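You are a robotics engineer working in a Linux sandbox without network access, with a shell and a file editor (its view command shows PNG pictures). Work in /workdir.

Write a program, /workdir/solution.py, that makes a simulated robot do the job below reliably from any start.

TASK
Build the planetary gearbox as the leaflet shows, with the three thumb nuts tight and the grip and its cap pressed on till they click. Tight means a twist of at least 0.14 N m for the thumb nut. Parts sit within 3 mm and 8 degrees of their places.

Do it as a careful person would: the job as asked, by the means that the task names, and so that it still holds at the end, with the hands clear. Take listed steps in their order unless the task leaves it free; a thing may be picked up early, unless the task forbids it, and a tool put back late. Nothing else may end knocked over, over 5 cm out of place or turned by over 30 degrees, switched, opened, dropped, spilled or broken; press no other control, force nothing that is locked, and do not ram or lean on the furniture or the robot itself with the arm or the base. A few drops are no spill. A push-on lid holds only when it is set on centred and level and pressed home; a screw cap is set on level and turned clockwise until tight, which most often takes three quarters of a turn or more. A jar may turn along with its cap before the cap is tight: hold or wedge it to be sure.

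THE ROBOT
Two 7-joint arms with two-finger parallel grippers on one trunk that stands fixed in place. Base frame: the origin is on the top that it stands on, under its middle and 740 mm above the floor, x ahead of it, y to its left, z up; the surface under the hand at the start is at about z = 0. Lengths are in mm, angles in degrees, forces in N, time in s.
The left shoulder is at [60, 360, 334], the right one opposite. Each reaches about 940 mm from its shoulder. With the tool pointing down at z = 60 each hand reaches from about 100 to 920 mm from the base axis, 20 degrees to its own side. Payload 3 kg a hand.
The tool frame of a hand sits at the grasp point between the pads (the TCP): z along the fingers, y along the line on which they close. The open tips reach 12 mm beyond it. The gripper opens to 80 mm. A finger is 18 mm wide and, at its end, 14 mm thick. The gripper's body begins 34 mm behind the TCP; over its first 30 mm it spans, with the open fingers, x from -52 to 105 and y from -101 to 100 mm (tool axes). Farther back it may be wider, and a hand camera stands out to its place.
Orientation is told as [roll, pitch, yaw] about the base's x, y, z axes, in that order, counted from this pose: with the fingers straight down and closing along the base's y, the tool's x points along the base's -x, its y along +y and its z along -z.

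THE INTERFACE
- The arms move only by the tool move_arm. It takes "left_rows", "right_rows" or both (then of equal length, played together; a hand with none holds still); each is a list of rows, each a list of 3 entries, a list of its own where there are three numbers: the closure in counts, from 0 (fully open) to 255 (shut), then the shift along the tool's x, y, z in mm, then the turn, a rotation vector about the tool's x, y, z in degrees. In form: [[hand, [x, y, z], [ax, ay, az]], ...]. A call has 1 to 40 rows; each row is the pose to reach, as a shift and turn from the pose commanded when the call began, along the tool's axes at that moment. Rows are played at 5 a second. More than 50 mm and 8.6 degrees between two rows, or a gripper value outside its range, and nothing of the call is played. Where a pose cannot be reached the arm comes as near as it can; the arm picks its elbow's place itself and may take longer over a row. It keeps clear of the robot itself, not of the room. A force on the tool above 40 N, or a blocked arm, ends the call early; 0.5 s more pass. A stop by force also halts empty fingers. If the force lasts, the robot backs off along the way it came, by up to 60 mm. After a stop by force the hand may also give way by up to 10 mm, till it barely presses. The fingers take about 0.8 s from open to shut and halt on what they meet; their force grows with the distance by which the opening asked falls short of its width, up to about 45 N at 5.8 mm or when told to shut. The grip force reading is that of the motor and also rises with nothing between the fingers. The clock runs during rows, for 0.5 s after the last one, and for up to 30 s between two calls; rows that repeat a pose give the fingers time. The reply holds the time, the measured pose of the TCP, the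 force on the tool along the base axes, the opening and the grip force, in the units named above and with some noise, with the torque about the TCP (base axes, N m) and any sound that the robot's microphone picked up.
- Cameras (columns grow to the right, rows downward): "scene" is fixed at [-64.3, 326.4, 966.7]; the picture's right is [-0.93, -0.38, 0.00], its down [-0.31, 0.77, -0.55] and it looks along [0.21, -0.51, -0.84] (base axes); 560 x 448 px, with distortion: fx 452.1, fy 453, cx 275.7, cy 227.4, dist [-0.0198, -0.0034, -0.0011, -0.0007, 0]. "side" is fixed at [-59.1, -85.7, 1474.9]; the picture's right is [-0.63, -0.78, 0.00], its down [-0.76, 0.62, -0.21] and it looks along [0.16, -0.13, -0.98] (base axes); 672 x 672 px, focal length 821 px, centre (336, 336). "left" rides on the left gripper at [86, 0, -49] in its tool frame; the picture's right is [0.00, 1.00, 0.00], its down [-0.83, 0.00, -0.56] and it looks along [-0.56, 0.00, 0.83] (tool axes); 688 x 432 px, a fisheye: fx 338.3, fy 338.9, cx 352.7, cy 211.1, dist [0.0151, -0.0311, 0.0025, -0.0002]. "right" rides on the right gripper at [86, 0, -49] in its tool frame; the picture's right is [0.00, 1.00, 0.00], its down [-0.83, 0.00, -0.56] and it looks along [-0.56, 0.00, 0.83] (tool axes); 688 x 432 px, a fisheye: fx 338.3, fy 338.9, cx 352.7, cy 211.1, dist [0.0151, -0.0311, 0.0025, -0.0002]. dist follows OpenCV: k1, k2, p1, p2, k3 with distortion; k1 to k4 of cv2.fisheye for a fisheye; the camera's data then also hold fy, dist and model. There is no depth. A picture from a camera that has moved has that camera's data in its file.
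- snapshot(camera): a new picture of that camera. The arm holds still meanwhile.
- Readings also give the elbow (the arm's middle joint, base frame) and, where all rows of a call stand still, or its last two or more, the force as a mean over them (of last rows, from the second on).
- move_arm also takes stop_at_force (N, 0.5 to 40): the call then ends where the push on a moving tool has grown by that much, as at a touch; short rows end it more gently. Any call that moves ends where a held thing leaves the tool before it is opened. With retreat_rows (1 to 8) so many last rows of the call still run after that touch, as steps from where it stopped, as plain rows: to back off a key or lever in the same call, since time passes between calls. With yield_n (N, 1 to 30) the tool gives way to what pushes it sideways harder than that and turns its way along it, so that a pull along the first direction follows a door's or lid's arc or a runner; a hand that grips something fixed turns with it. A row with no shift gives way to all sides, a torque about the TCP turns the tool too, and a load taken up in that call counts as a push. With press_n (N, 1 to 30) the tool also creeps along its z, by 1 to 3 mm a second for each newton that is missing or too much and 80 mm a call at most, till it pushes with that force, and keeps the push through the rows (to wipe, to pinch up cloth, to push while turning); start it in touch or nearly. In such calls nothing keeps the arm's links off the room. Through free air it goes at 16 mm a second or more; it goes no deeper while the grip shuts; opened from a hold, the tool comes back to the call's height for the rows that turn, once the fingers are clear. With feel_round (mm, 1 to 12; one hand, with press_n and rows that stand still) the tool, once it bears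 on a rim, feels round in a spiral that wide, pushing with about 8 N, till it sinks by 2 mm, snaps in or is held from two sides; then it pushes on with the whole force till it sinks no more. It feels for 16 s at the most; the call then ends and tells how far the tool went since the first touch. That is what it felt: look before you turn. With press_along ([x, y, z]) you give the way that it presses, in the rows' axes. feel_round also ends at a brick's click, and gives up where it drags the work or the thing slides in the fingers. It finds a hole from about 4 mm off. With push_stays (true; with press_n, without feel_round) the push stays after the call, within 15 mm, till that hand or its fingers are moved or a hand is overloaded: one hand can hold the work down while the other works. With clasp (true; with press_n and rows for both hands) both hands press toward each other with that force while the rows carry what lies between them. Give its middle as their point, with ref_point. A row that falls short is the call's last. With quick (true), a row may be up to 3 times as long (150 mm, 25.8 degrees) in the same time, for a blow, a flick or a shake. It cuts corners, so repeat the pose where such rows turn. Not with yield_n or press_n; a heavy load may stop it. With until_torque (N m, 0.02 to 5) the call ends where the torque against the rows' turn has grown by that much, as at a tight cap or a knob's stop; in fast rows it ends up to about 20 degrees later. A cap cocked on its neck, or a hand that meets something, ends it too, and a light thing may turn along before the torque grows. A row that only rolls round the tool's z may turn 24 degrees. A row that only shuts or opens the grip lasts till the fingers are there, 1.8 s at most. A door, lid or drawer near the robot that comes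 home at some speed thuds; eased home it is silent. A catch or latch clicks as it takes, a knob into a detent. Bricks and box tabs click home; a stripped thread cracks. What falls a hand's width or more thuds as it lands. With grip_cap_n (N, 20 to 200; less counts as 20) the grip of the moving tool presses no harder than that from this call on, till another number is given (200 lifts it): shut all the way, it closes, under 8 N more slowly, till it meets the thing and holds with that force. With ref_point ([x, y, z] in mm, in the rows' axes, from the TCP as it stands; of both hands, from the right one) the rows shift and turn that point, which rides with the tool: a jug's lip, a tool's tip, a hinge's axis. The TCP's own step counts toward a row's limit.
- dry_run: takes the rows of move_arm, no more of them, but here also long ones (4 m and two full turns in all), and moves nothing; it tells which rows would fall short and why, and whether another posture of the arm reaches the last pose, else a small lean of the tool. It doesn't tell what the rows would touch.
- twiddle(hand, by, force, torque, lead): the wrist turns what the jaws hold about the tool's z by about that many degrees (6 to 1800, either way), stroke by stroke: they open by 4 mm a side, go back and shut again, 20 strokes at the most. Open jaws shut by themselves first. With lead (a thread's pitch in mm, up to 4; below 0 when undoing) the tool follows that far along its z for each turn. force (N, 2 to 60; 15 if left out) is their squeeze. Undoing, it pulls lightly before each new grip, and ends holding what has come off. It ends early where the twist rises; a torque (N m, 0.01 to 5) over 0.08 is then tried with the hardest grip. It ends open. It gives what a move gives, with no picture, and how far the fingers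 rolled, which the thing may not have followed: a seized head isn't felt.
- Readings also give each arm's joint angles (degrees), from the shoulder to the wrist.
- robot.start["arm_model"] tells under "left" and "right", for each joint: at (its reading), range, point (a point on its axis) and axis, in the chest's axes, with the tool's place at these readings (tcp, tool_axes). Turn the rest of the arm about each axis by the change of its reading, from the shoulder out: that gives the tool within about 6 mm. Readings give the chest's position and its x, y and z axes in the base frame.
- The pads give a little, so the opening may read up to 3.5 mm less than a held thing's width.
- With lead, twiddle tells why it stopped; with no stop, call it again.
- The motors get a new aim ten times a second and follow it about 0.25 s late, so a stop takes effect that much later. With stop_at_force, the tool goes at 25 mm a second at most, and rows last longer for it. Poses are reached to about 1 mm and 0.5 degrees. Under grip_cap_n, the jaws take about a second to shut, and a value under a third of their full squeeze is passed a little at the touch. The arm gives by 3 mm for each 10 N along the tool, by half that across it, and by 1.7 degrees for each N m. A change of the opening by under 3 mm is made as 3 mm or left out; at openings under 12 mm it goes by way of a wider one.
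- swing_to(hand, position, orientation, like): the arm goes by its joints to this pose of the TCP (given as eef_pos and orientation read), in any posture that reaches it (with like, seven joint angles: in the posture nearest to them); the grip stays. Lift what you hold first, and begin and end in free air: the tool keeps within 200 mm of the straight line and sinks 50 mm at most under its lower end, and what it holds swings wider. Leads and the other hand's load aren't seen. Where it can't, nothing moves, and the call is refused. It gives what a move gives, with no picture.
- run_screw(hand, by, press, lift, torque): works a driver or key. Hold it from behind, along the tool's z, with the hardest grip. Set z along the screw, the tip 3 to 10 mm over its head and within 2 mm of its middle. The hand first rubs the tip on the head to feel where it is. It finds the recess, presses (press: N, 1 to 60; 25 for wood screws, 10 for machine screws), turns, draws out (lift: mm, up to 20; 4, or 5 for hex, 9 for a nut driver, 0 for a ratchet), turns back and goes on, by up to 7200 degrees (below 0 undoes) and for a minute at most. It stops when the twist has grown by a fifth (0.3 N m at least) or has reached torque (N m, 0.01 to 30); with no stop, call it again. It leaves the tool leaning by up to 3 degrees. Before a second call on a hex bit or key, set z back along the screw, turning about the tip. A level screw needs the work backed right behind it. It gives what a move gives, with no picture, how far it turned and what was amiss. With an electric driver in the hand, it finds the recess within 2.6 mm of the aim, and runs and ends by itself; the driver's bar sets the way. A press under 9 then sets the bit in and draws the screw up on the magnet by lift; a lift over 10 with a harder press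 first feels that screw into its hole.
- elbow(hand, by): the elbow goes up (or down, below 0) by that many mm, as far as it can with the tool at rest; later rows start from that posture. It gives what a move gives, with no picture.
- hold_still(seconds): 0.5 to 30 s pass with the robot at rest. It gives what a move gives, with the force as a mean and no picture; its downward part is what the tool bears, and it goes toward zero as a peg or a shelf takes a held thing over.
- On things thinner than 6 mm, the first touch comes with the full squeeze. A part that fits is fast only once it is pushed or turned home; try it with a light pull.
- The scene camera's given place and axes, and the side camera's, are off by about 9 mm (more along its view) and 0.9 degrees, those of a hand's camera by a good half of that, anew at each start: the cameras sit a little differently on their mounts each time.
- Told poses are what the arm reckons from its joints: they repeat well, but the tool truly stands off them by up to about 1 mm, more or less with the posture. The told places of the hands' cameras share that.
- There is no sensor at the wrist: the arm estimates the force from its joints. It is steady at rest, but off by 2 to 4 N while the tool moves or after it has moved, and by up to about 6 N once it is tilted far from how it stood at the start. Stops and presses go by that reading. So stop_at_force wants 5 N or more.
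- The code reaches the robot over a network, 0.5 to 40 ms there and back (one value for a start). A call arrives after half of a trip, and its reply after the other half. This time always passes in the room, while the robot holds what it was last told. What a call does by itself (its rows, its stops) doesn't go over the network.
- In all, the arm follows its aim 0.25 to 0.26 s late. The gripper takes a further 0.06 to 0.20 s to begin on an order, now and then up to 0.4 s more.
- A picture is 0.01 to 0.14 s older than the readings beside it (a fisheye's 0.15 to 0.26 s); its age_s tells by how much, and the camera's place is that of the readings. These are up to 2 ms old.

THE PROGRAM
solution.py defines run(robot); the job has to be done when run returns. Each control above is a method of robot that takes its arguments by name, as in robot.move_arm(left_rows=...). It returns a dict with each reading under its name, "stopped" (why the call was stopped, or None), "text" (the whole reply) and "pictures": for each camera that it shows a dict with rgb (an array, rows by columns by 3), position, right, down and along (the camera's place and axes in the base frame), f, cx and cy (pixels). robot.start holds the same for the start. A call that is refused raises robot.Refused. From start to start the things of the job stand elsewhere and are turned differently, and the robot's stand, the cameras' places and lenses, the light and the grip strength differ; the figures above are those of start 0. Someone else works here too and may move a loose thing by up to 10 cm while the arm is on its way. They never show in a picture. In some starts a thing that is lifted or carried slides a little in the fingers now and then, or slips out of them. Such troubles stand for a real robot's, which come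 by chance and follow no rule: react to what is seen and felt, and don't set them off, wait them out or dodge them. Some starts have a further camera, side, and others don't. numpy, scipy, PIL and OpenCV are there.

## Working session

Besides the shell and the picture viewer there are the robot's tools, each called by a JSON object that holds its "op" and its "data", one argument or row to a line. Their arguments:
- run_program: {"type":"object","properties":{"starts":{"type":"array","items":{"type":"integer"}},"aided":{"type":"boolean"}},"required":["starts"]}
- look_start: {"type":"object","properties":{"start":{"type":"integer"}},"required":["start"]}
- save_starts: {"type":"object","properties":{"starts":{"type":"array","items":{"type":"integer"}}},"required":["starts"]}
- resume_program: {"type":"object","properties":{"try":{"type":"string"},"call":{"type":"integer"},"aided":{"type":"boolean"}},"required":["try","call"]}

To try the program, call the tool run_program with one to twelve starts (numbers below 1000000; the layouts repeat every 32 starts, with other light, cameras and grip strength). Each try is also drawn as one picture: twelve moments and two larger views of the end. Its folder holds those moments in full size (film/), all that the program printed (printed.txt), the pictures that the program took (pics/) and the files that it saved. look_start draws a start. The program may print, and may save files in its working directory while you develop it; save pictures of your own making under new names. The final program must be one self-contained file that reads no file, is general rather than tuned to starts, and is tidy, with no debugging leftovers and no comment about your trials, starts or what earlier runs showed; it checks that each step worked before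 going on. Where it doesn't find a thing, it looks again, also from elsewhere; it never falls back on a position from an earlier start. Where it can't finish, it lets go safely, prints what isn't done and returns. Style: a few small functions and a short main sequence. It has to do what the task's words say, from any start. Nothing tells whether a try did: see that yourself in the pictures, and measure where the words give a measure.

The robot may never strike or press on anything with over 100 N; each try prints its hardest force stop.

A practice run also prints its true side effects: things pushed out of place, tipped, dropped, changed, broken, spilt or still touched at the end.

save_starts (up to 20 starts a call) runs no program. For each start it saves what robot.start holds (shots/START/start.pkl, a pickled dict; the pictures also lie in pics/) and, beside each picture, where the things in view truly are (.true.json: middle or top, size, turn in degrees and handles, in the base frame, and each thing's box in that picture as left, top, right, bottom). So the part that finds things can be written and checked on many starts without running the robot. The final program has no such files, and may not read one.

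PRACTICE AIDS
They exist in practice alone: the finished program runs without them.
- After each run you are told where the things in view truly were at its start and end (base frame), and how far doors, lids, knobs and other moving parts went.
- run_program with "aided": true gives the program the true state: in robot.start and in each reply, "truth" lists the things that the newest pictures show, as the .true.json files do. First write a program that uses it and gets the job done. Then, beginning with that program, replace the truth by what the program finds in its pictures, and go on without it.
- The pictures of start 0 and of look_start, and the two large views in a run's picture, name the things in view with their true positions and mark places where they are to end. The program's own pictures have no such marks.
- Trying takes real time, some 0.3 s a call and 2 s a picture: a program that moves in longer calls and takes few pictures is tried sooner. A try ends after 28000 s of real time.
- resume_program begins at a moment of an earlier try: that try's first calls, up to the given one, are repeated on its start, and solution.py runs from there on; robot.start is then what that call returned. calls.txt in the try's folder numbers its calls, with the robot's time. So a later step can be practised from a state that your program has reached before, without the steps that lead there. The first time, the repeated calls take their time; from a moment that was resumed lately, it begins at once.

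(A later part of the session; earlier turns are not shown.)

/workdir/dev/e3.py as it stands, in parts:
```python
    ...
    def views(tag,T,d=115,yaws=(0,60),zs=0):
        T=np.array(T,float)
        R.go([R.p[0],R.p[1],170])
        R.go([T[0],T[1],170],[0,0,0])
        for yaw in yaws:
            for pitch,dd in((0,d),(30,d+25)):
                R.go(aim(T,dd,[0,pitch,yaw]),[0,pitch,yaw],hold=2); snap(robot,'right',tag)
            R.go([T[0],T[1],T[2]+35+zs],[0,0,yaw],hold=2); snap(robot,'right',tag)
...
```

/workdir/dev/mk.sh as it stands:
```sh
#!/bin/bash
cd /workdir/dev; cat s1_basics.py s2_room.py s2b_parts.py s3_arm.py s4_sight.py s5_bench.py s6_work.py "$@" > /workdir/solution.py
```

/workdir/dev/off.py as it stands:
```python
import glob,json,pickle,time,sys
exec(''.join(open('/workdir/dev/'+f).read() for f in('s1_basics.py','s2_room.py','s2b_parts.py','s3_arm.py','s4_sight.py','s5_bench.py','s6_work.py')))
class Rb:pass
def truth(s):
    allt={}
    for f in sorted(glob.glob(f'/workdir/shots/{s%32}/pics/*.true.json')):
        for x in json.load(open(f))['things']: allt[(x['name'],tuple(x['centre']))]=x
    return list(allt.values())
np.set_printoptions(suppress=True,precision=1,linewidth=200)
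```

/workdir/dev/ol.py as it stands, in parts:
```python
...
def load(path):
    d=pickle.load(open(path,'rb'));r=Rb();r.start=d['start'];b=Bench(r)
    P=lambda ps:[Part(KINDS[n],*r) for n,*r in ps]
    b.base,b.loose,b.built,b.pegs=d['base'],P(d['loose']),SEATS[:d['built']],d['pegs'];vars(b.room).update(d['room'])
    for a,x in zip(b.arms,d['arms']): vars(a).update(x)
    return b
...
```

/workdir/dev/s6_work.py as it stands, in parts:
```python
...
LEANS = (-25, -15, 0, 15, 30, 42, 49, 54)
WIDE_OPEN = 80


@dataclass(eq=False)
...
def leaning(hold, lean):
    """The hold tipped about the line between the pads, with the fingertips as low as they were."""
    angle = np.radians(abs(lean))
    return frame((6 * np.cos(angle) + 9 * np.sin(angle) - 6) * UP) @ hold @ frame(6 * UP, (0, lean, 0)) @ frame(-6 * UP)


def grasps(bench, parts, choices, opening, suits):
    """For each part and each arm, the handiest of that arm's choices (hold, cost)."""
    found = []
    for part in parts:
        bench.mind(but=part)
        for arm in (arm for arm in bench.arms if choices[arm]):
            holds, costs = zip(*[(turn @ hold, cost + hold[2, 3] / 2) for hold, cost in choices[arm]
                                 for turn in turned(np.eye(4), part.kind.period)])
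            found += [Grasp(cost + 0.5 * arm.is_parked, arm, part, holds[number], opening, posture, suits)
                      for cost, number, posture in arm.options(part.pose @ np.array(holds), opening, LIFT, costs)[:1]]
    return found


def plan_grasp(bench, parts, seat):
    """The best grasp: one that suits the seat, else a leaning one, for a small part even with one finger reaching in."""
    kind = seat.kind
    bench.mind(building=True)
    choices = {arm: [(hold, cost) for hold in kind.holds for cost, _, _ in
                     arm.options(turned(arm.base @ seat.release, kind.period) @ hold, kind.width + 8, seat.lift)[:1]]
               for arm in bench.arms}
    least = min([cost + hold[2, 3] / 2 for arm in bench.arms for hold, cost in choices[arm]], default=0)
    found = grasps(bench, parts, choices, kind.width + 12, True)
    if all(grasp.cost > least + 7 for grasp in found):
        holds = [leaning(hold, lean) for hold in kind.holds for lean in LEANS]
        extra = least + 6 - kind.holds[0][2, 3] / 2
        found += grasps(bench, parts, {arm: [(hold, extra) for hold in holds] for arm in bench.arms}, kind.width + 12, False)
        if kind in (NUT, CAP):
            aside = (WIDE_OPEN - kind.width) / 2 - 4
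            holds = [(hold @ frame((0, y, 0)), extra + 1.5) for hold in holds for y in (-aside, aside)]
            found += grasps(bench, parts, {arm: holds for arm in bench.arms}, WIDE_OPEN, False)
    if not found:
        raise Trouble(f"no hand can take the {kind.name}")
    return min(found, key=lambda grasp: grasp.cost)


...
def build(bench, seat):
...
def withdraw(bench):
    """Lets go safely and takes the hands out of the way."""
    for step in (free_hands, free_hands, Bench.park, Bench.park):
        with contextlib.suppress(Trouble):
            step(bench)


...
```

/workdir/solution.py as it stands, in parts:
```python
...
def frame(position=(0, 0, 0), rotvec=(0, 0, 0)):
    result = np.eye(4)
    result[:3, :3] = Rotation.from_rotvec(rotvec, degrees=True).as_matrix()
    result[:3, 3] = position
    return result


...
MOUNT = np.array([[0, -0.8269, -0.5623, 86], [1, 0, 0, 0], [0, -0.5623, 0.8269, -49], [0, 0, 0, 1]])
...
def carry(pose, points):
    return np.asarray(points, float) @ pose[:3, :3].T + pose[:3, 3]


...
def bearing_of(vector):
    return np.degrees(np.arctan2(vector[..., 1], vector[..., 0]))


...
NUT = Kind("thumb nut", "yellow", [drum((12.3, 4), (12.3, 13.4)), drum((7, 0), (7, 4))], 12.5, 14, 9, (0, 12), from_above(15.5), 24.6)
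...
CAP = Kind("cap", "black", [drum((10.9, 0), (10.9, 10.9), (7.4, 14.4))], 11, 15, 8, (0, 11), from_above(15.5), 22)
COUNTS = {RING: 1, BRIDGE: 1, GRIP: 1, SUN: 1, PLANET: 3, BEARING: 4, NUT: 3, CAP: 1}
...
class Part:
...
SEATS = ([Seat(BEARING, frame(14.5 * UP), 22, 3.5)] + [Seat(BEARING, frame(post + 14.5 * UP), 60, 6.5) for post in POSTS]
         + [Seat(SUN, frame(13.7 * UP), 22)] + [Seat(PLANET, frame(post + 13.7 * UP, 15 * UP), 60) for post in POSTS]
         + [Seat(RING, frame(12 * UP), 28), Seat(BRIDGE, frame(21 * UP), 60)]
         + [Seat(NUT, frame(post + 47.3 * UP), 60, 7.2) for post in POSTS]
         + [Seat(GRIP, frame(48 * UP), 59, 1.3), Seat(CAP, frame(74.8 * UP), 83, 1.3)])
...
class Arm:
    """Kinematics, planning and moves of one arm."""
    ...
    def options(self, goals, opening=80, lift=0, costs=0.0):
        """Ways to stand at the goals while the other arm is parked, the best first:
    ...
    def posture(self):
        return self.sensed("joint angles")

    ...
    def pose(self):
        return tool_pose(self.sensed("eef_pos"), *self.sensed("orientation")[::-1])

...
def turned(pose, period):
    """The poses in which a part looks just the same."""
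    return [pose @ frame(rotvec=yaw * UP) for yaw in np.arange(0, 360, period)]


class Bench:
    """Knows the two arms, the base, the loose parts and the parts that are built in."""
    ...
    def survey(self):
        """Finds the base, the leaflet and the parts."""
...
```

```bash
cd /workdir/dev; python3 - <<'E'
s=open('s6_work.py').read()
old=s[s.index('    choices = {arm: [(hold, cost) for hold in kind.holds'):s.index('    if not found:')]
new='''    choices = {arm: [(hold, 1.5 * cost) for hold in kind.holds for cost, _, _ in
                     arm.options(turned(arm.base @ seat.release, kind.period) @ hold, kind.width + 8, seat.lift)[:1]]
               for arm in bench.arms}
    detour = DETOUR + min([cost for arm in bench.arms for _, cost in choices[arm]], default=0)
    found = grasps(bench, parts, choices, kind.width + 12, True)
    if all(grasp.cost > detour + 2 for grasp in found):
        holds = [(leaning(hold, lean), detour + max(lean / 15, -lean / 8)) for hold in kind.holds for lean in LEANS]
        found += grasps(bench, parts, dict.fromkeys(bench.arms, holds), kind.width + 12, False)
        if kind in (NUT, CAP):
            aside = (WIDE_OPEN - kind.width) / 2 - 4
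            holds = [(hold @ frame((0, y, 0)), cost + 2) for hold, cost in holds for y in (-aside, aside)]
            found += grasps(bench, parts, dict.fromkeys(bench.arms, holds), WIDE_OPEN, False)
'''
s=s.replace(old,new)
s=s.replace("WIDE_OPEN = 80\n","WIDE_OPEN = 80\nDETOUR = 11  # the cost of putting a part down to take it anew\n")
s=s.replace("holds, costs = zip(*[(turn @ hold, cost + hold[2, 3] / 2) for hold, cost in choices[arm]\n                                 for turn in turned(np.eye(4), part.kind.period)])",
"holds, costs = zip(*[(turn @ hold, cost + (hold - part.kind.holds[0])[2, 3] / 2) for hold, cost in choices[arm]\n                                 for turn in turned(np.eye(4), part.kind.period)])")
open('s6_work.py','w').write(s)
E
cat > devlib.py <<'E'


import pickle, time, inspect, traceback
np.set_printoptions(suppress=True,precision=2,linewidth=250)
LOG=[];OUT=open('out.txt','w',buffering=1);STATE={'truth':{}}
_print=print
def say(*a): _print(*a,file=OUT)
def print(*a): say('PRINT',*a); _print(f'#{STATE["n"]}',*[str(x)[:110] for x in a])
def six(T): return np.r_[T[:3,3],Rotation.from_matrix(T[:3,:3]).as_rotvec(degrees=True)]
def save(): pickle.dump(LOG,open('log.pkl','wb'))
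def show(side,r,tag=''):
    g=lambda n:r[side+'_'+n]
    ex={k:v for k,v in r.items() if not k.startswith(('left','right','chest')) and k not in('text','pictures','clock','truth','arm_model') and not k.startswith(('stopped ','stops so')) and v}
    say(f'#{STATE.get("n")} {side[0]} {tag} t{r["clock"]}',g('eef_pos'),g('orientation'),'F',g('wrist_force'),'Mz',g('moment')[2],'w',g('grip_width'),str(ex).replace("; the commanded pose now lies on the row's line, as far along as the tool got",'').replace('the force on the tool changed by as much as was asked','FORCE')[:400] if ex else '')
class Spy:
    def __init__(s,robot): s._r=robot; STATE['n']=0; STATE['start']=robot.start
    def __getattr__(s,name):
        f=getattr(s._r,name)
        if name in('start','Refused'): return f
        def call(**k):
            STATE['n']+=1
            try: r=f(**k)
            except s._r.Refused as e: say(f'#{STATE["n"]} REFUSED',name,str(e)[:150]); raise
            if name=='snapshot': STATE['pic']=r['pictures'][k['camera']];STATE['truth']=r.get('truth')
            elif name=='dry_run':
                if 'fall short' in r['text']: say(f'#{STATE["n"]} dry',r['text'][:200].replace('\n',' '))
            else:
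                opts={a:b for a,b in k.items() if not a.endswith('rows') and a not in('like','position','orientation','hand','seconds')}
                side=k.get('hand') or ('left' if 'left_rows' in k else 'right')
                if name!='hold_still' or r.get('heard') or r.get('stopped'):
                    who=[x.function for x in inspect.stack(0)[1:9] if x.function not in('call','follow','go','feel','hop','swing','try_above','go_above','<module>','_look','look')][:1]
                    show(side,r,name[:5]+' '+' '.join(who+[f'{x}={y}' for x,y in opts.items()]))
                    if name=='twiddle': say('      TEXT',[l for l in r['text'].split('\n') if not l.startswith(('left','right','chest','clock'))])
            return r
        return call
_look=Arm.look
def look(s):
    try: return _look(s)
    finally:
        LOG.append(dict(tag=inspect.stack(0)[1].function,n=STATE['n'],cam=s.side,pic=STATE['pic'],mount=s.mount,base=s.base,truth=STATE.get('truth'),read={k:v for k,v in s.reading.items() if k not in('pictures','text')}));say(f'#{STATE["n"]} picture {len(LOG)-1} {LOG[-1]["tag"]} q',s.posture.round().astype(int))
Arm.look=look
_fit=fit
def fit(views,kind,pose,slack,*a,**k):
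    p,q=_fit(views,kind,pose,slack,*a,**k);who=[f.function for f in inspect.stack(0)[1:3]]
    if who[0]!='locate':
        say('   fit',who[0],kind.name,'at',p[:3,3],'yaw %.1f'%bearing_of(p[:3,0]),'tilt',np.degrees(p[:2,2]),'moved',p[:3,3]-pose[:3,3],'in tool',carry(np.linalg.inv(views[-1].tool),p[:3,3]),'share',q)
        if LOG: LOG[-1].setdefault('fits',[]).append((kind.name,p))
    return p,q
_plan=plan_grasp
def plan_grasp(*a):
    g=_plan(*a);T=g.part.pose@g.hold
    say('PLAN',g.part.kind.name,g.part.pose[:3,3],'%.2f'%g.part.score,g.arm.side,'cost %.1f'%g.cost,'lean %.0f'%np.degrees(np.arcsin(T[2,0])),'open',g.opening,'suits',g.suits);return g
plan_grasp.__name__='plan_grasp'
def report(bench):
    for a in bench.arms: say(a.side,'mount',six(np.linalg.inv(MOUNT)@a.mount),'base',six(a.base))
    say('leaflet',six(bench.room.leaflet))
    for p in bench.loose: say(p.kind.name,p.pose[:3,3],'%.2f %.0f'%(p.score,p.distance))
KINDS={k.name:k for k in COUNTS}
def checkpoint(bench,tag):
    P=lambda ps:[(p.kind.name,p.pose,p.score,p.distance) for p in ps]
    d=dict(n=STATE['n'],start={k:v for k,v in STATE['start'].items() if k!='pictures'},base=bench.base,loose=P(bench.loose),built=len(bench.built),pegs=bench.pegs,room=dict(vars(bench.room)),
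        arms=[{k:({a:b for a,b in v.items() if a!='pictures'} if k=='reading' else v) for k,v in vars(a).items() if k in('reading','aim','closure','hover','mount','base','random')} for a in bench.arms])
    pickle.dump(d,open(f'ck_{STATE["n"]}.pkl','wb')); say('CHECKPOINT',STATE['n'],tag)
def restore(robot,path):
    d=pickle.load(open(path,'rb'))
    class R:
        start=d['start']
        def __getattr__(s,n): return getattr(robot,n)
    b=_Bench(Spy(R()));STATE['n']=d['n']
    P=lambda ps:[Part(KINDS[n],*r) for n,*r in ps]
    b.base,b.loose,b.built,b.pegs=d['base'],P(d['loose']),SEATS[:d['built']],d['pegs'];vars(b.room).update(d['room'])
    for a,x in zip(b.arms,d['arms']): vars(a).update(x)
    return b
_Bench=Bench;RESUME=None;UNTIL=99
def run(robot):
    bench=restore(robot,RESUME) if RESUME else Bench(Spy(robot))
    try:
        if not RESUME: bench.survey();report(bench)
        for seat in SEATS[len(bench.built):UNTIL]:
            checkpoint(bench,f'seat {len(bench.built)} {seat.kind.name}');build(bench,seat)
        print('built')
    except Trouble as trouble: print(f'Stopped, since {trouble}. Built {len(bench.built)}')
    except Exception: print('CRASH');say(traceback.format_exc())
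    finally: save()
    try: withdraw(bench)
    finally: save()
E
(python3 plan.py 0 16 4 19 10 > plan1.txt & python3 plan.py 5 15 31 7 21 > plan2.txt; wait); cat plan1.txt plan2.txt; ./mk.sh devlib.py; python3 -m py_compile /workdir/solution.py
```

```text
0 r5F r5F r0(L30) r0(L30) r0 r0 l0 r0(L42) l0 l0 l0 l1 r0(L0) r0 l0 53s
16 l1 l0 l1 l0(L-15) r0 r0 l0 r0(L0) l0 l0 l0 r0 l5F r0(L54) [cap [ 172. -368.]] 20s
4 r0 r1 r1 r1<bear 118,46 gaps 319,2,49> r0 l0 r0 l0 l0 r1 l5F r1(L-15) l1(L49) r0 r0 18s
19 l1 l0<bear 161,-223 gaps 285,11,-1> l1<bear 203,-281 gaps 239,4,-2> l0<bear 182,-252 gaps 271,6,4> r1 r0 l0 l0 r0 r0 r0 l0(L0W) l0(L54) l0 r6F 17s
10 l0 l0 l0 l0 r0 r0 r0 l1 r0 r0 l0 r0 l0 l0 r0(L-0W) 17s
5 l0 l0 r0 l0 l0(L49) l0 l1 r0(L54) r0 r0 r0 r1 l6F r0 l0 24s
15 l0 l0 l0 l0 r1<sun  69,141 gaps 304,28,7> l0 r0 l0(L-15) r0 l0 l0 l5F l0(L54) l1 r0(L54) 17s
31 l0 l0 l0 l0<bear 215,-325 gaps 197,11,1> l0 l0 l0 l0(L-15) r0 l5F r0 l0 l0(L54) r0 r1(L54W)<cap 18,-256 gaps 358,6,2> 14s
7 l0 l0 l0 l0 r0 l0 r0 r0 r0 l0 l0 l0 l1(L54W) l0 l0 17s
21 l0 l0 r0 l0 r0 l0 l0 r0(L54) r0 l0 l0<thum 548,321 gaps 2,11,223> l5F l0(L54W) r0 l0 17s
```

{"op": "run_program", "data": {
  "starts": [119,96,101,103,115,127],
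  "aided": true
}}

```text
start 119: the program ran to its end; ended at 1072 s after 627 calls; force stops 0; side effects: none; picture: runs/018_start119/film.png
truly, at the start (base frame, mm): skate bearing middle [232.0, -149.0, 19.0], turned -87.0 degrees; skate bearing middle [234.0, -185.0, 19.0], turned -87.0 degrees; skate bearing middle [236.0, -221.0, 19.0], turned -87.0 degrees; skate bearing middle [238.0, -257.0, 19.0], turned -87.0 degrees; sun gear middle [334.0, -269.0, 23.0], turned 57.0 degrees; planet gear middle [425.0, -338.0, 12.0], turned -56.0 degrees; planet gear middle [145.0, -151.0, 12.0], turned -130.0 degrees; planet gear middle [459.0, -170.0, 12.0], turned 49.0 degrees; ring gear middle [166.0, 101.0, 8.0], turned 71.0 degrees; three-armed bridge middle [371.0, 364.0, 13.0], turned 26.0 degrees; thumb nut middle [474.0, 123.0, 7.0], turned -44.0 degrees; thumb nut middle [389.0, 258.0, 7.0], turned -110.0 degrees; thumb nut middle [315.0, 234.0, 7.0], turned 90.0 degrees; hand grip middle [363.0, -128.0, 18.0], turned -161.0 degrees; centre cap middle [293.0, -188.0, 8.0], turned -140.0 degrees; gearbox leaflet middle [624.0, -6.0, 133.0], turned -89.0 degrees
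truly, at the end (base frame, mm): skate bearing middle [340.0, 0.0, 18.0], turned -71.0 degrees; skate bearing middle [382.0, 0.0, 18.0], turned -58.0 degrees; skate bearing middle [319.0, 36.0, 18.0], turned -56.0 degrees; skate bearing middle [319.0, -37.0, 18.0], turned -57.0 degrees; sun gear middle [340.0, 0.0, 36.0], turned 61.0 degrees; planet gear middle [319.0, -37.0, 26.0], turned -91.0 degrees; planet gear middle [382.0, 0.0, 26.0], turned -60.0 degrees; planet gear middle [319.0, 37.0, 26.0], turned 60.0 degrees; ring gear middle [340.0, 0.0, 20.0], turned 170.0 degrees; three-armed bridge middle [335.0, 9.0, 34.0], turned 30.0 degrees; thumb nut middle [382.0, 0.0, 54.0], turned -73.0 degrees; thumb nut middle [319.0, 36.0, 54.0], turned -126.0 degrees; thumb nut middle [319.0, -36.0, 54.0], turned 75.0 degrees; hand grip middle [340.0, 0.0, 65.0], turned -150.0 degrees; centre cap middle [340.0, 0.0, 83.0], turned -140.0 degrees
#206 Trying again, since the bearing is not between the fingers.
#217 Trying again, since the bearing is not between the fingers.
#228 Trying again, since the bearing is not between the fingers.
#239 Trying again, since the bearing is not between the fingers.
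#250 Trying again, since the bearing is not between the fingers.
#625 built

start 96: the program ran to its end; ended at 230 s after 194 calls; force stops 0; side effects: gearbox bearing is still touched; picture: runs/018_start96/film.png
truly, at the start (base frame, mm): skate bearing middle [340.0, -405.0, 19.0], turned -126.0 degrees; skate bearing middle [319.0, -434.0, 19.0], turned -126.0 degrees; skate bearing middle [298.0, -463.0, 19.0], turned -126.0 degrees; skate bearing middle [277.0, -493.0, 19.0], turned -126.0 degrees; sun gear middle [433.0, -442.0, 23.0], turned -86.0 degrees; planet gear middle [158.0, -186.0, 12.0], turned -99.0 degrees; planet gear middle [128.0, -560.0, 12.0], turned 65.0 degrees; planet gear middle [468.0, -115.0, 12.0], turned -98.0 degrees; ring gear middle [284.0, -42.0, 8.0], turned -90.0 degrees; three-armed bridge middle [464.0, 55.0, 13.0], turned 149.0 degrees; thumb nut middle [211.0, 238.0, 7.0], turned -95.0 degrees; thumb nut middle [104.0, -109.0, 7.0], turned 113.0 degrees; thumb nut middle [141.0, 5.0, 7.0], turned 150.0 degrees; hand grip middle [445.0, -580.0, 18.0], turned -3.0 degrees; centre cap middle [484.0, -221.0, 8.0], turned -61.0 degrees; gearbox leaflet middle [641.0, -93.0, 133.0], turned -91.0 degrees
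truly, at the end (base frame, mm): skate bearing middle [340.0, -200.0, 18.0], turned 89.0 degrees; skate bearing middle [382.0, -200.0, 18.0], turned 58.0 degrees; skate bearing middle [424.0, -362.0, 650.0], turned -137.0 degrees; skate bearing middle [277.0, -493.0, 19.0], turned -126.0 degrees; sun gear middle [433.0, -442.0, 23.0], turned -86.0 degrees; planet gear middle [158.0, -186.0, 12.0], turned -99.0 degrees; planet gear middle [128.0, -560.0, 12.0], turned 65.0 degrees; planet gear middle [468.0, -115.0, 12.0], turned -98.0 degrees; ring gear middle [284.0, -42.0, 8.0], turned -90.0 degrees; three-armed bridge middle [464.0, 55.0, 13.0], turned 149.0 degrees; thumb nut middle [211.0, 238.0, 7.0], turned -95.0 degrees; thumb nut middle [104.0, -109.0, 7.0], turned 113.0 degrees; thumb nut middle [141.0, 5.0, 7.0], turned 150.0 degrees; hand grip middle [445.0, -580.0, 18.0], turned -3.0 degrees; centre cap middle [484.0, -221.0, 8.0], turned -61.0 degrees
#193 Trying again, since the right arm can't get there.
#193 Trying again, since the right arm can't get there.
#193 Trying again, since the right arm can't get there.
#193 Trying again, since the right arm can't get there.
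#193 Trying again, since the right arm can't get there.
#193 Trying again, since the right arm can't get there.
#193 Trying again, since the right arm can't get there.
#193 Trying again, since the right arm can't get there.
#193 Trying again, since the right arm can't get there.
#193 Stopped, since the bearing could not be brought to its place. Built 2

start 101: the program ran to its end; ended at 1141 s after 643 calls; force stops 0; side effects: none; picture: runs/018_start101/film.png
truly, at the start (base frame, mm): skate bearing middle [247.0, -32.0, 19.0], turned -65.0 degrees; skate bearing middle [263.0, -64.0, 19.0], turned -65.0 degrees; skate bearing middle [278.0, -97.0, 19.0], turned -65.0 degrees; skate bearing middle [293.0, -129.0, 19.0], turned -65.0 degrees; sun gear middle [110.0, 10.0, 23.0], turned -10.0 degrees; planet gear middle [156.0, -264.0, 12.0], turned -115.0 degrees; planet gear middle [56.0, -94.0, 12.0], turned 108.0 degrees; planet gear middle [429.0, -192.0, 12.0], turned 77.0 degrees; ring gear middle [319.0, 349.0, 8.0], turned -133.0 degrees; three-armed bridge middle [394.0, -31.0, 13.0], turned 103.0 degrees; thumb nut middle [205.0, 524.0, 7.0], turned 86.0 degrees; thumb nut middle [203.0, 150.0, 7.0], turned -172.0 degrees; thumb nut middle [120.0, 88.0, 7.0], turned -158.0 degrees; hand grip middle [244.0, 53.0, 18.0], turned -39.0 degrees; centre cap middle [312.0, -312.0, 8.0], turned -110.0 degrees; gearbox leaflet middle [627.0, 126.0, 133.0], turned -94.0 degrees
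truly, at the end (base frame, mm): skate bearing middle [382.0, 100.0, 18.0], turned -27.0 degrees; skate bearing middle [319.0, 137.0, 18.0], turned -52.0 degrees; skate bearing middle [340.0, 100.0, 18.0], turned -53.0 degrees; skate bearing middle [319.0, 64.0, 18.0], turned -86.0 degrees; sun gear middle [340.0, 100.0, 36.0], turned 26.0 degrees; planet gear middle [319.0, 63.0, 26.0], turned -115.0 degrees; planet gear middle [319.0, 137.0, 26.0], turned -87.0 degrees; planet gear middle [382.0, 99.0, 26.0], turned 122.0 degrees; ring gear middle [340.0, 99.0, 20.0], turned -140.0 degrees; three-armed bridge middle [335.0, 90.0, 34.0], turned 150.0 degrees; thumb nut middle [319.0, 64.0, 54.0], turned 117.0 degrees; thumb nut middle [382.0, 100.0, 54.0], turned 157.0 degrees; thumb nut middle [319.0, 136.0, 54.0], turned -180.0 degrees; hand grip middle [340.0, 100.0, 65.0], turned -63.0 degrees; centre cap middle [340.0, 100.0, 83.0], turned -80.0 degrees
#641 built

start 103: the program ran to its end; ended at 882 s after 838 calls; force stops 0; side effects: none; picture: runs/018_start103/film.png
truly, at the start (base frame, mm): skate bearing middle [177.0, -68.0, 19.0], turned -74.0 degrees; skate bearing middle [187.0, -102.0, 19.0], turned -74.0 degrees; skate bearing middle [197.0, -137.0, 19.0], turned -74.0 degrees; skate bearing middle [207.0, -171.0, 19.0], turned -74.0 degrees; sun gear middle [218.0, 12.0, 23.0], turned -122.0 degrees; planet gear middle [353.0, -108.0, 12.0], turned 178.0 degrees; planet gear middle [453.0, -236.0, 12.0], turned 147.0 degrees; planet gear middle [352.0, -23.0, 12.0], turned -136.0 degrees; ring gear middle [213.0, 345.0, 8.0], turned -14.0 degrees; three-armed bridge middle [429.0, 225.0, 13.0], turned -16.0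 degrees; thumb nut middle [434.0, 522.0, 7.0], turned -180.0 degrees; thumb nut middle [425.0, 423.0, 7.0], turned -86.0 degrees; hand grip middle [264.0, -277.0, 18.0], turned -165.0 degrees; centre cap middle [276.0, -157.0, 8.0], turned 80.0 degrees; gearbox leaflet middle [634.0, 100.0, 133.0], turned -90.0 degrees; printed pot middle [660.0, -320.0, 35.0], turned -90.0 degrees
truly, at the end (base frame, mm): skate bearing middle [382.0, 100.0, 17.0], turned -42.0 degrees; skate bearing middle [319.0, 136.0, 17.0], turned -58.0 degrees; skate bearing middle [340.0, 100.0, 18.0], turned -41.0 degrees; skate bearing middle [319.0, 64.0, 17.0], turned -92.0 degrees; sun gear middle [341.0, 100.0, 36.0], turned -94.0 degrees; planet gear middle [318.0, 136.0, 25.0], turned 161.0 degrees; planet gear middle [318.0, 64.0, 25.0], turned 57.0 degrees; planet gear middle [382.0, 101.0, 25.0], turned -81.0 degrees; ring gear middle [342.0, 99.0, 21.0], turned -34.0 degrees; three-armed bridge middle [335.0, 109.0, 34.0], turned 30.0 degrees; thumb nut middle [369.0, -164.0, 7.0], turned 30.0 degrees; thumb nut middle [382.0, 100.0, 54.0], turned -66.0 degrees; thumb nut middle [369.0, -68.0, 7.0], turned -45.0 degrees; hand grip middle [264.0, -277.0, 18.0], turned -165.0 degrees; centre cap middle [276.0, -157.0, 8.0], turned 80.0 degrees
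#367 Trying again, since the ring gear has left the fingers.
#417 Trying again, since stopped in row 3 (left hand): the held thing left the tool; the commanded pose is now the 
#431 Trying again, since stopped in row 3 (left hand): the held thing left the tool; the commanded pose is now the 
#536 Trying again, since the thumb nut does not go into its place.
#620 Trying again, since the thumb nut does not go into its place.
#708 Trying again, since the thumb nut does not go into its place.
#714 Trying again, since the thumb nut has left the fingers.
#823 Trying again, since the thumb nut does not go into its place.
#828 Trying again, since there is no room to put the thumb nut down here.
#828 Stopped, since the thumb nut could not be brought to its place. Built 10

start 115: the program ran to its end; ended at 1277 s after 724 calls; force stops 0; side effects: none; picture: runs/018_start115/film.png
truly, at the start (base frame, mm): skate bearing middle [161.0, -223.0, 19.0], turned -54.0 degrees; skate bearing middle [182.0, -252.0, 19.0], turned -54.0 degrees; skate bearing middle [203.0, -281.0, 19.0], turned -54.0 degrees; skate bearing middle [225.0, -310.0, 19.0], turned -54.0 degrees; sun gear middle [344.0, -505.0, 23.0], turned 133.0 degrees; planet gear middle [410.0, -309.0, 12.0], turned -142.0 degrees; planet gear middle [285.0, -394.0, 12.0], turned 157.0 degrees; planet gear middle [170.0, -83.0, 12.0], turned -51.0 degrees; ring gear middle [189.0, 107.0, 8.0], turned -126.0 degrees; three-armed bridge middle [383.0, 67.0, 13.0], turned -129.0 degrees; thumb nut middle [184.0, 305.0, 7.0], turned -116.0 degrees; thumb nut middle [532.0, 279.0, 7.0], turned -74.0 degrees; thumb nut middle [281.0, 297.0, 7.0], turned -162.0 degrees; hand grip middle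 [431.0, -140.0, 18.0], turned 10.0 degrees; centre cap middle [359.0, -410.0, 8.0], turned -119.0 degrees; gearbox leaflet middle [635.0, 31.0, 133.0], turned -90.0 degrees
truly, at the end (base frame, mm): skate bearing middle [382.0, -50.0, 18.0], turned 21.0 degrees; skate bearing middle [319.0, -86.0, 18.0], turned -24.0 degrees; skate bearing middle [319.0, -13.0, 18.0], turned 56.0 degrees; skate bearing middle [340.0, -50.0, 18.0], turned 80.0 degrees; sun gear middle [340.0, -50.0, 36.0], turned -150.0 degrees; planet gear middle [382.0, -50.0, 26.0], turned -151.0 degrees; planet gear middle [319.0, -87.0, 26.0], turned 120.0 degrees; planet gear middle [318.0, -14.0, 26.0], turned -30.0 degrees; ring gear middle [340.0, -50.0, 20.0], turned -160.0 degrees; three-armed bridge middle [335.0, -59.0, 34.0], turned 150.0 degrees; thumb nut middle [319.0, -86.0, 54.0], turned -127.0 degrees; thumb nut middle [319.0, -14.0, 54.0], turned -89.0 degrees; thumb nut middle [382.0, -50.0, 54.0], turned 154.0 degrees; hand grip middle [340.0, -50.0, 65.0], turned 60.0 degrees; centre cap middle [340.0, -50.0, 83.0], turned 151.0 degrees
#205 Trying again, since the bearing does not go into its place.
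#722 built

start 127: the program ran to its end; ended at 604 s after 540 calls; force stops 6, the hardest at 40 N; side effects: gearbox spider is still touched; picture: runs/018_start127/film.png
truly, at the start (base frame, mm): skate bearing middle [219.0, -217.0, 19.0], turned -92.0 degrees; skate bearing middle [218.0, -253.0, 19.0], turned -92.0 degrees; skate bearing middle [216.0, -289.0, 19.0], turned -92.0 degrees; skate bearing middle [215.0, -325.0, 19.0], turned -92.0 degrees; sun gear middle [314.0, -159.0, 23.0], turned -161.0 degrees; planet gear middle [117.0, -108.0, 12.0], turned -107.0 degrees; planet gear middle [299.0, -254.0, 12.0], turned 117.0 degrees; planet gear middle [275.0, -437.0, 12.0], turned -38.0 degrees; ring gear middle [252.0, 179.0, 8.0], turned 71.0 degrees; three-armed bridge middle [311.0, 439.0, 13.0], turned -7.0 degrees; thumb nut middle [277.0, 313.0, 7.0], turned 51.0 degrees; thumb nut middle [119.0, 239.0, 7.0], turned 123.0 degrees; thumb nut middle [453.0, 235.0, 7.0], turned -100.0 degrees; hand grip middle [433.0, -39.0, 18.0], turned 89.0 degrees; gearbox leaflet middle [582.0, 6.0, 133.0], turned -91.0 degrees; printed pot middle [610.0, -470.0, 35.0], turned -90.0 degrees
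truly, at the end (base frame, mm): skate bearing middle [332.0, -50.0, 18.0], turned -17.0 degrees; skate bearing middle [269.0, -14.0, 18.0], turned -32.0 degrees; skate bearing middle [269.0, -87.0, 18.0], turned -16.0 degrees; sun gear middle [290.0, -50.0, 36.0], turned -150.0 degrees; planet gear middle [332.0, -51.0, 26.0], turned -31.0 degrees; planet gear middle [269.0, -13.0, 26.0], turned 122.0 degrees; planet gear middle [269.0, -87.0, 26.0], turned -90.0 degrees; ring gear middle [289.0, -51.0, 20.0], turned 50.0 degrees; three-armed bridge middle [456.0, 350.0, 652.0], turned -147.0 degrees; thumb nut middle [277.0, 313.0, 7.0], turned 51.0 degrees; thumb nut middle [119.0, 239.0, 7.0], turned 123.0 degrees; thumb nut middle [453.0, 235.0, 7.0], turned -100.0 degrees; hand grip middle [318.0, -173.0, 18.0], turned -75.0 degrees; centre cap middle [18.0, -256.0, 8.0], turned 120.0 degrees
#469 Trying again, since the bridge does not go into its place.
#476 Trying again, since the bridge meets something above the table.
#482 Trying again, since the bridge meets something above the table.
#488 Trying again, since the bridge meets something above the table.
#494 Trying again, since the bridge meets something above the table.
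#500 Trying again, since the bridge meets something above the table.
#506 Trying again, since the bridge meets something above the table.
#512 Trying again, since the bridge meets something above the table.
#518 Trying again, since the bridge meets something above the table.
#524 Trying again, since the bridge meets something above the table.
#524 Stopped, since the bridge could not be brought to its place. Built 9
```

```bash
cd /workdir/runs
grep -n -A1 "twidd" 018_start119/out.txt | cut -c1-520; grep -n "press_home" 018_start119/out.txt 018_start101/out.txt | cut -c1-220
```

```text
445:#478 l twidd tighten by=1800 lead=1.25 torque=0.22 t532.4 [382.6, 0.1, 64.1] [-0.5, -0.1, 79.1] F [-0.6, 1.2, 1.0] Mz -0.1 w 38.0 {'fingers rolled': 1120.0, 'strokes': 7}
446-      TEXT ['fingers rolled: 1120.0', 'strokes: 7']
--
448:#480 l twidd tighten by=1800 lead=1.25 torque=0.22 t593.7 [382.6, 0.3, 62.9] [-0.2, -0.2, 78.8] F [-0.4, 1.7, 1.5] Mz -0.06 w 37.6 {'fingers rolled': 900.0, 'strokes': 6}
449-      TEXT ['fingers rolled: 900.0', 'strokes: 6']
--
451:#482 l twidd tighten by=1800 lead=1.25 torque=0.22 t618.7 [382.5, 0.2, 62.3] [0.0, -0.1, -177.2] F [-1.3, 1.9, 1.3] Mz -0.06 w 37.6 {'stopped': 'the twist at the wrist rose to the torque asked for', 'fingers rolled': 111.0, 'strokes': 3}
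452-      TEXT ['fingers rolled: 111.0', 'strokes: 3', 'stopped: the twist at the wrist rose to the torque asked for']
--
485:#515 l twidd tighten by=1800 lead=1.25 torque=0.22 t715.9 [319.6, 36.5, 65.3] [-0.4, -0.2, 79.8] F [-0.9, -0.4, 1.4] Mz 0.1 w 37.6 {'fingers rolled': 1210.0, 'strokes': 7}
486-      TEXT ['fingers rolled: 1210.0', 'strokes: 7']
--
488:#517 l twidd tighten by=1800 lead=1.25 torque=0.22 t777.7 [319.3, 36.5, 62.3] [-0.5, -0.6, 69.5] F [0.2, 1.1, 0.7] Mz 0.05 w 37.6 {'fingers rolled': 910.0, 'strokes': 6}
489-      TEXT ['fingers rolled: 910.0', 'strokes: 6']
--
491:#519 l twidd tighten by=1800 lead=1.25 torque=0.22 t799.1 [319.9, 36.6, 62.9] [0.1, -0.1, -140.0] F [-0.2, 1.3, 1.4] Mz 0.08 w 37.6 {'stopped': 'the twist at the wrist rose to the torque asked for', 'fingers rolled': 21.0, 'strokes': 2}
492-      TEXT ['fingers rolled: 21.0', 'strokes: 2', 'stopped: the twist at the wrist rose to the torque asked for']
--
528:#555 r twidd tighten by=1800 lead=1.25 torque=0.22 t899.7 [318.9, -36.2, 64.2] [-0.1, -0.5, -90.7] F [-0.4, -0.5, -0.2] Mz 0.05 w 38.0 {'fingers rolled': 960.0, 'strokes': 6}
529-      TEXT ['fingers rolled: 960.0', 'strokes: 6']
--
531:#557 r twidd tighten by=1800 lead=1.25 torque=0.22 t962.5 [318.6, -35.8, 62.1] [0.1, -0.6, -91.3] F [-1.2, -0.8, 1.8] Mz 0.04 w 38.0 {'fingers rolled': 900.0, 'strokes': 6}
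532-      TEXT ['fingers rolled: 900.0', 'strokes: 6']
--
534:#559 r twidd tighten by=1800 lead=1.25 torque=0.22 t998.1 [319.2, -35.9, 61.7] [0.0, -0.2, 30.9] F [-1.7, -0.7, -0.6] Mz 0.0 w 37.6 {'stopped': 'the twist at the wrist rose to the torque asked for', 'fingers rolled': 286.0, 'strokes': 4}
535-      TEXT ['fingers rolled: 286.0', 'strokes: 4', 'stopped: the twist at the wrist rose to the torque asked for']
018_start119/out.txt:565:#589 r move_ press_home t1026.3 [340.0, 0.2, 100.3] [-0.2, 0.0, 60.0] F [-0.7, -2.3, 2.0] Mz 0.02 w 0.0 
018_start119/out.txt:566:#590 r move_ press_home stop_at_force=30 t1030.8 [341.0, 0.6, 95.0] [-0.1, -0.1, 60.0] F [-1.8, 0.3, 3.5] Mz 0.03 w 0.0 {'stopped': "stopped in row 20 (right hand): FORCE", 'heard': 'snap'}
018_start119/out.txt:599:#623 l move_ press_home t1063.1 [340.3, -0.2, 107.0] [-0.1, 0.0, -59.9] F [-1.4, 1.9, 3.0] Mz -0.07 w 0.0 
018_start119/out.txt:600:#624 l move_ press_home stop_at_force=30 t1067.1 [342.5, -2.4, 103.6] [-0.1, -0.5, -59.9] F [-1.9, 1.2, 1.9] Mz -0.02 w 0.0 {'stopped': "stopped in row 17 (left hand): FORCE", 'heard': 'snap'}
018_start101/out.txt:580:#604 r move_ press_home t1090.7 [339.4, 100.0, 101.6] [-0.1, -0.1, 30.0] F [-0.7, -1.0, 1.7] Mz 0.03 w 0.0 
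018_start101/out.txt:581:#605 r move_ press_home stop_at_force=30 t1095.3 [340.2, 101.5, 95.2] [-0.2, -0.3, 30.0] F [0.3, -1.0, 1.2] Mz 0.07 w 0.0 {'stopped': "stopped in row 21 (right hand): FORCE", 'heard': 'snap'}
018_start101/out.txt:615:#639 l move_ press_home t1131.6 [340.1, 99.8, 107.7] [0.0, -0.2, -30.2] F [-1.2, 2.6, 1.1] Mz 0.02 w 0.0 
018_start101/out.txt:616:#640 l move_ press_home stop_at_force=30 t1136.0 [342.2, 97.3, 103.2] [-0.1, -0.8, -30.3] F [-2.4, 0.1, 4.5] Mz 0.0 w 0.0 {'stopped': "stopped in row 19 (left hand): FORCE", 'heard': 'snap'}
```

```bash
cd /workdir/runs; awk '/CHECKPOINT.*seat 3 /,/^#25[0-9] /' 018_start119/out.txt | cut -c1-230 | head -40; echo; tail -32 018_start96/out.txt | cut -c1-230
```

```text
CHECKPOINT 196 seat 3 bearing
PLAN bearing [ 238.21 -256.12   15.  ] 1.00 left cost 3.6 lean 0 open 34 suits True
#197 l move_ grip t197.7 [320.2, 36.6, 105.1] [0.1, 0.0, -60.2] F [0.2, -0.2, 1.4] Mz -0.12 w 33.4 
#198 l swing approach t199.7 [238.6, -256.3, 99.1] [0.1, 0.0, -104.9] F [-0.7, 1.5, 1.1] Mz -0.04 w 33.4 
#201 picture 40 approach q [ 72  34   2 106  -2  39 -30]
#203 l move_ pick_up t202.3 [238.5, -257.0, 40.2] [0.1, 0.0, -104.8] F [-0.8, 1.5, 1.1] Mz 0.07 w 33.4 
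#204 l move_ pick_up stop_at_force=10 t203.4 [238.4, -256.8, 29.1] [0.1, 0.0, -104.8] F [-0.8, 2.6, 1.5] Mz -0.17 w 33.4 
#206 picture 41 pick_up q [ 72  42   2 104  -2  33 -29]
   fit pick_up bearing at [ 238.35 -257.02   14.58] yaw 0.0 tilt [0. 0.] moved [-0.17 -0.33 -0.42] in tool [-0.1  -0.04 14.72] share [0.98 0.28]
PRINT Trying again, since the bearing is not between the fingers.
#207 l move_ retreat t205.6 [238.2, -256.4, 99.2] [0.1, -0.1, -104.8] F [-0.4, 2.1, 1.8] Mz -0.09 w 33.4 
PLAN bearing [ 238.52 -256.69   15.  ] 0.96 left cost 3.6 lean 0 open 34 suits True
#208 l move_ grip t208.2 [238.3, -256.7, 99.5] [0.1, -0.1, -104.8] F [0.0, 2.2, 1.8] Mz -0.09 w 33.4 
#209 l swing approach t208.9 [238.3, -256.7, 99.5] [0.1, -0.1, -104.8] F [0.0, 2.1, 1.8] Mz -0.09 w 33.4 
#212 picture 42 approach q [ 71  34   3 106  -3  40 -29]
#214 l move_ pick_up t211.5 [238.7, -257.3, 40.9] [0.1, -0.1, -104.8] F [-0.4, 0.2, 1.6] Mz 0.0 w 33.4 
#215 l move_ pick_up stop_at_force=10 t212.6 [238.3, -256.4, 28.9] [0.1, 0.0, -104.8] F [1.1, 1.4, 1.9] Mz -0.03 w 33.4 
#217 picture 43 pick_up q [ 72  42   1 104  -2  33 -30]
   fit pick_up bearing at [ 238.31 -257.54   14.09] yaw 0.0 tilt [0. 0.] moved [-0.31 -0.65 -0.91] in tool [-1.07  0.27 15.01] share [0.99 0.32]
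PRINT Trying again, since the bearing is not between the fingers.
#218 l move_ retreat t214.8 [239.0, -256.8, 100.0] [0.2, -0.1, -104.8] F [1.3, 1.8, 0.9] Mz -0.03 w 33.4 
PLAN bearing [ 238.61 -256.89   15.  ] 0.99 left cost 3.6 lean 0 open 34 suits True
#219 l move_ grip t217.4 [238.7, -256.9, 99.7] [0.1, -0.1, -104.8] F [1.3, 1.8, 0.8] Mz -0.02 w 33.4 
#220 l swing approach t218.1 [238.8, -256.9, 99.7] [0.1, -0.1, -104.8] F [1.2, 1.8, 0.8] Mz -0.03 w 33.4 
#223 picture 44 approach q [ 72  34   2 106  -2  40 -30]
#225 l move_ pick_up t220.9 [238.5, -257.5, 39.8] [0.1, 0.0, -104.8] F [-1.2, 2.1, 1.2] Mz -0.1 w 33.4 
#226 l move_ pick_up stop_at_force=10 t222.1 [238.5, -256.9, 28.9] [0.1, 0.0, -104.8] F [0.1, 1.3, 0.7] Mz 0.05 w 33.4 
#228 picture 45 pick_up q [ 72  42   2 104  -3  33 -29]
   fit pick_up bearing at [ 238.32 -257.27   14.34] yaw 0.0 tilt [0. 0.] moved [-0.19 -0.49 -0.66] in tool [-0.4  -0.2  14.66] share [0.99 0.3 ]
PRINT Trying again, since the bearing is not between the fingers.
#229 l move_ retreat t224.2 [237.8, -256.8, 99.4] [0.1, -0.1, -104.8] F [-0.1, 2.2, 0.8] Mz -0.08 w 33.4 
PLAN bearing [ 238.51 -256.77   15.  ] 0.97 left cost 3.6 lean 0 open 34 suits True
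#230 l move_ grip t227.1 [238.3, -256.4, 100.1] [0.1, -0.1, -104.8] F [-0.2, 2.6, 0.6] Mz -0.03 w 33.4 
#231 l swing approach t227.8 [238.5, -256.7, 99.1] [0.1, 0.0, -104.8] F [-0.6, 1.5, 0.7] Mz 0.05 w 33.4 
#234 picture 46 approach q [ 72  34   2 106  -2  40 -30]
#236 l move_ pick_up t230.5 [238.7, -257.2, 40.5] [0.1, -0.1, -104.8] F [-1.0, 2.4, 1.7] Mz -0.05 w 33.4 
#237 l move_ pick_up stop_at_force=10 t231.6 [238.6, -256.9, 29.0] [0.1, 0.0, -104.8] F [0.7, 0.8, 1.6] Mz 0.07 w 33.4 
#239 picture 47 pick_up q [ 72  42   2 104  -3  33 -29]
   fit pick_up bearing at [ 238.32 -257.43   14.11] yaw 0.0 tilt [0. 0.] moved [-0.23 -0.62 -0.89] in tool [-0.56 -0.16 14.89] share [0.98 0.26]
PRINT Trying again, since the bearing is not between the fingers.

#172 r move_ lower stop_at_force=12 t199.0 [381.2, -198.9, 38.0] [0.0, 0.0, 30.3] F [-0.5, 0.0, 0.4] Mz 0.01 w 20.5 
#173 r move_ lower stop_at_force=8 t200.1 [380.7, -198.6, 34.8] [0.0, 0.1, 30.3] F [-1.7, 0.5, -1.3] Mz 0.07 w 20.5 
#174 r move_ grip t201.4 [380.7, -198.6, 34.8] [0.0, 0.1, 30.3] F [-1.5, 0.6, -1.2] Mz 0.07 w 30.6 
#175 r move_ retreat t202.6 [380.2, -198.8, 89.5] [0.0, 0.1, 30.3] F [1.5, 0.6, -0.5] Mz 0.0 w 30.6 
#176 r swing look_at_seat t203.7 [381.0, -199.2, 105.3] [0.0, 0.0, 29.8] F [-0.5, 0.6, -2.1] Mz 0.1 w 30.6 
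#179 picture 34 look_at_seat q [ 14  -2  13 164   1  18  -4]
   fit look_at_seat bearing at [ 381.04 -199.12   12.6 ] yaw 0.1 tilt [0. 0.] moved [-0.08 -0.11 -0.66] in tool [-0.04  0.19 92.6 ] share [0.84]
   fit base_shift base at [ 339.4  -198.64   -1.25] yaw 0.1 tilt [0. 0.] moved [0.28 0.46 0.  ] in tool [ 35.86  21.3  106.45] share [0.97]
CHECKPOINT 179 seat 2 bearing
PLAN bearing [ 298.8  -461.88   15.  ] 1.00 right cost 15.9 lean 30 open 34 suits False
#180 r move_ grip t213.2 [381.1, -199.3, 105.1] [0.0, 0.0, 29.8] F [-0.4, 0.7, -2.1] Mz 0.07 w 33.6 
#181 r swing approach t215.5 [301.7, -460.7, 96.1] [-0.1, 29.9, 14.9] F [1.8, -1.2, 0.3] Mz 0.03 w 33.6 
#184 picture 35 approach q [ -8  -2  -8 163 -21  48 -13]
#186 r move_ pick_up t218.8 [299.8, -462.8, 39.7] [0.0, 29.9, 15.0] F [1.5, 2.6, 1.3] Mz 0.22 w 33.6 
#187 r move_ pick_up stop_at_force=10 t220.1 [300.0, -462.8, 26.3] [0.0, 29.9, 15.0] F [0.3, 1.3, 1.5] Mz 0.35 w 33.6 
#189 picture 36 pick_up q [-14  14  -4 160 -27  35  -7]
   fit pick_up bearing at [ 297.33 -463.     14.86] yaw 0.0 tilt [0. 0.] moved [ 0.2   0.35 -0.14] in tool [-3.56  0.48 11.27] share [0.96 0.99]
#190 r move_ grip t222.5 [299.9, -462.8, 26.3] [0.0, 29.9, 15.0] F [0.3, 1.4, 1.5] Mz 0.34 w 20.5 
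#192 picture 37 pick_up q [-14  14  -4 160 -27  35  -7]
   fit pick_up bearing at [ 297.67 -463.71   14.76] yaw 0.0 tilt [-0.  0.] moved [ 0.34 -0.71 -0.  ] in tool [-3.68 -0.3  11.2 ] share [1.]
#193 r move_ retreat t224.9 [299.7, -462.2, 96.3] [0.0, 29.9, 14.9] F [1.0, 0.3, -1.6] Mz 0.07 w 20.5 
PRINT Trying again, since the right arm can't get there.
PRINT Trying again, since the right arm can't get there.
PRINT Trying again, since the right arm can't get there.
PRINT Trying again, since the right arm can't get there.
PRINT Trying again, since the right arm can't get there.
PRINT Trying again, since the right arm can't get there.
PRINT Trying again, since the right arm can't get there.
PRINT Trying again, since the right arm can't get there.
PRINT Trying again, since the right arm can't get there.
PRINT Stopped, since the bearing could not be brought to its place. Built 2
#194 r swing park t229.9 [421.9, -360.3, 657.6] [0.3, 0.2, 0.1] F [0.3, 0.3, -1.7] Mz 0.02 w 20.5 
```

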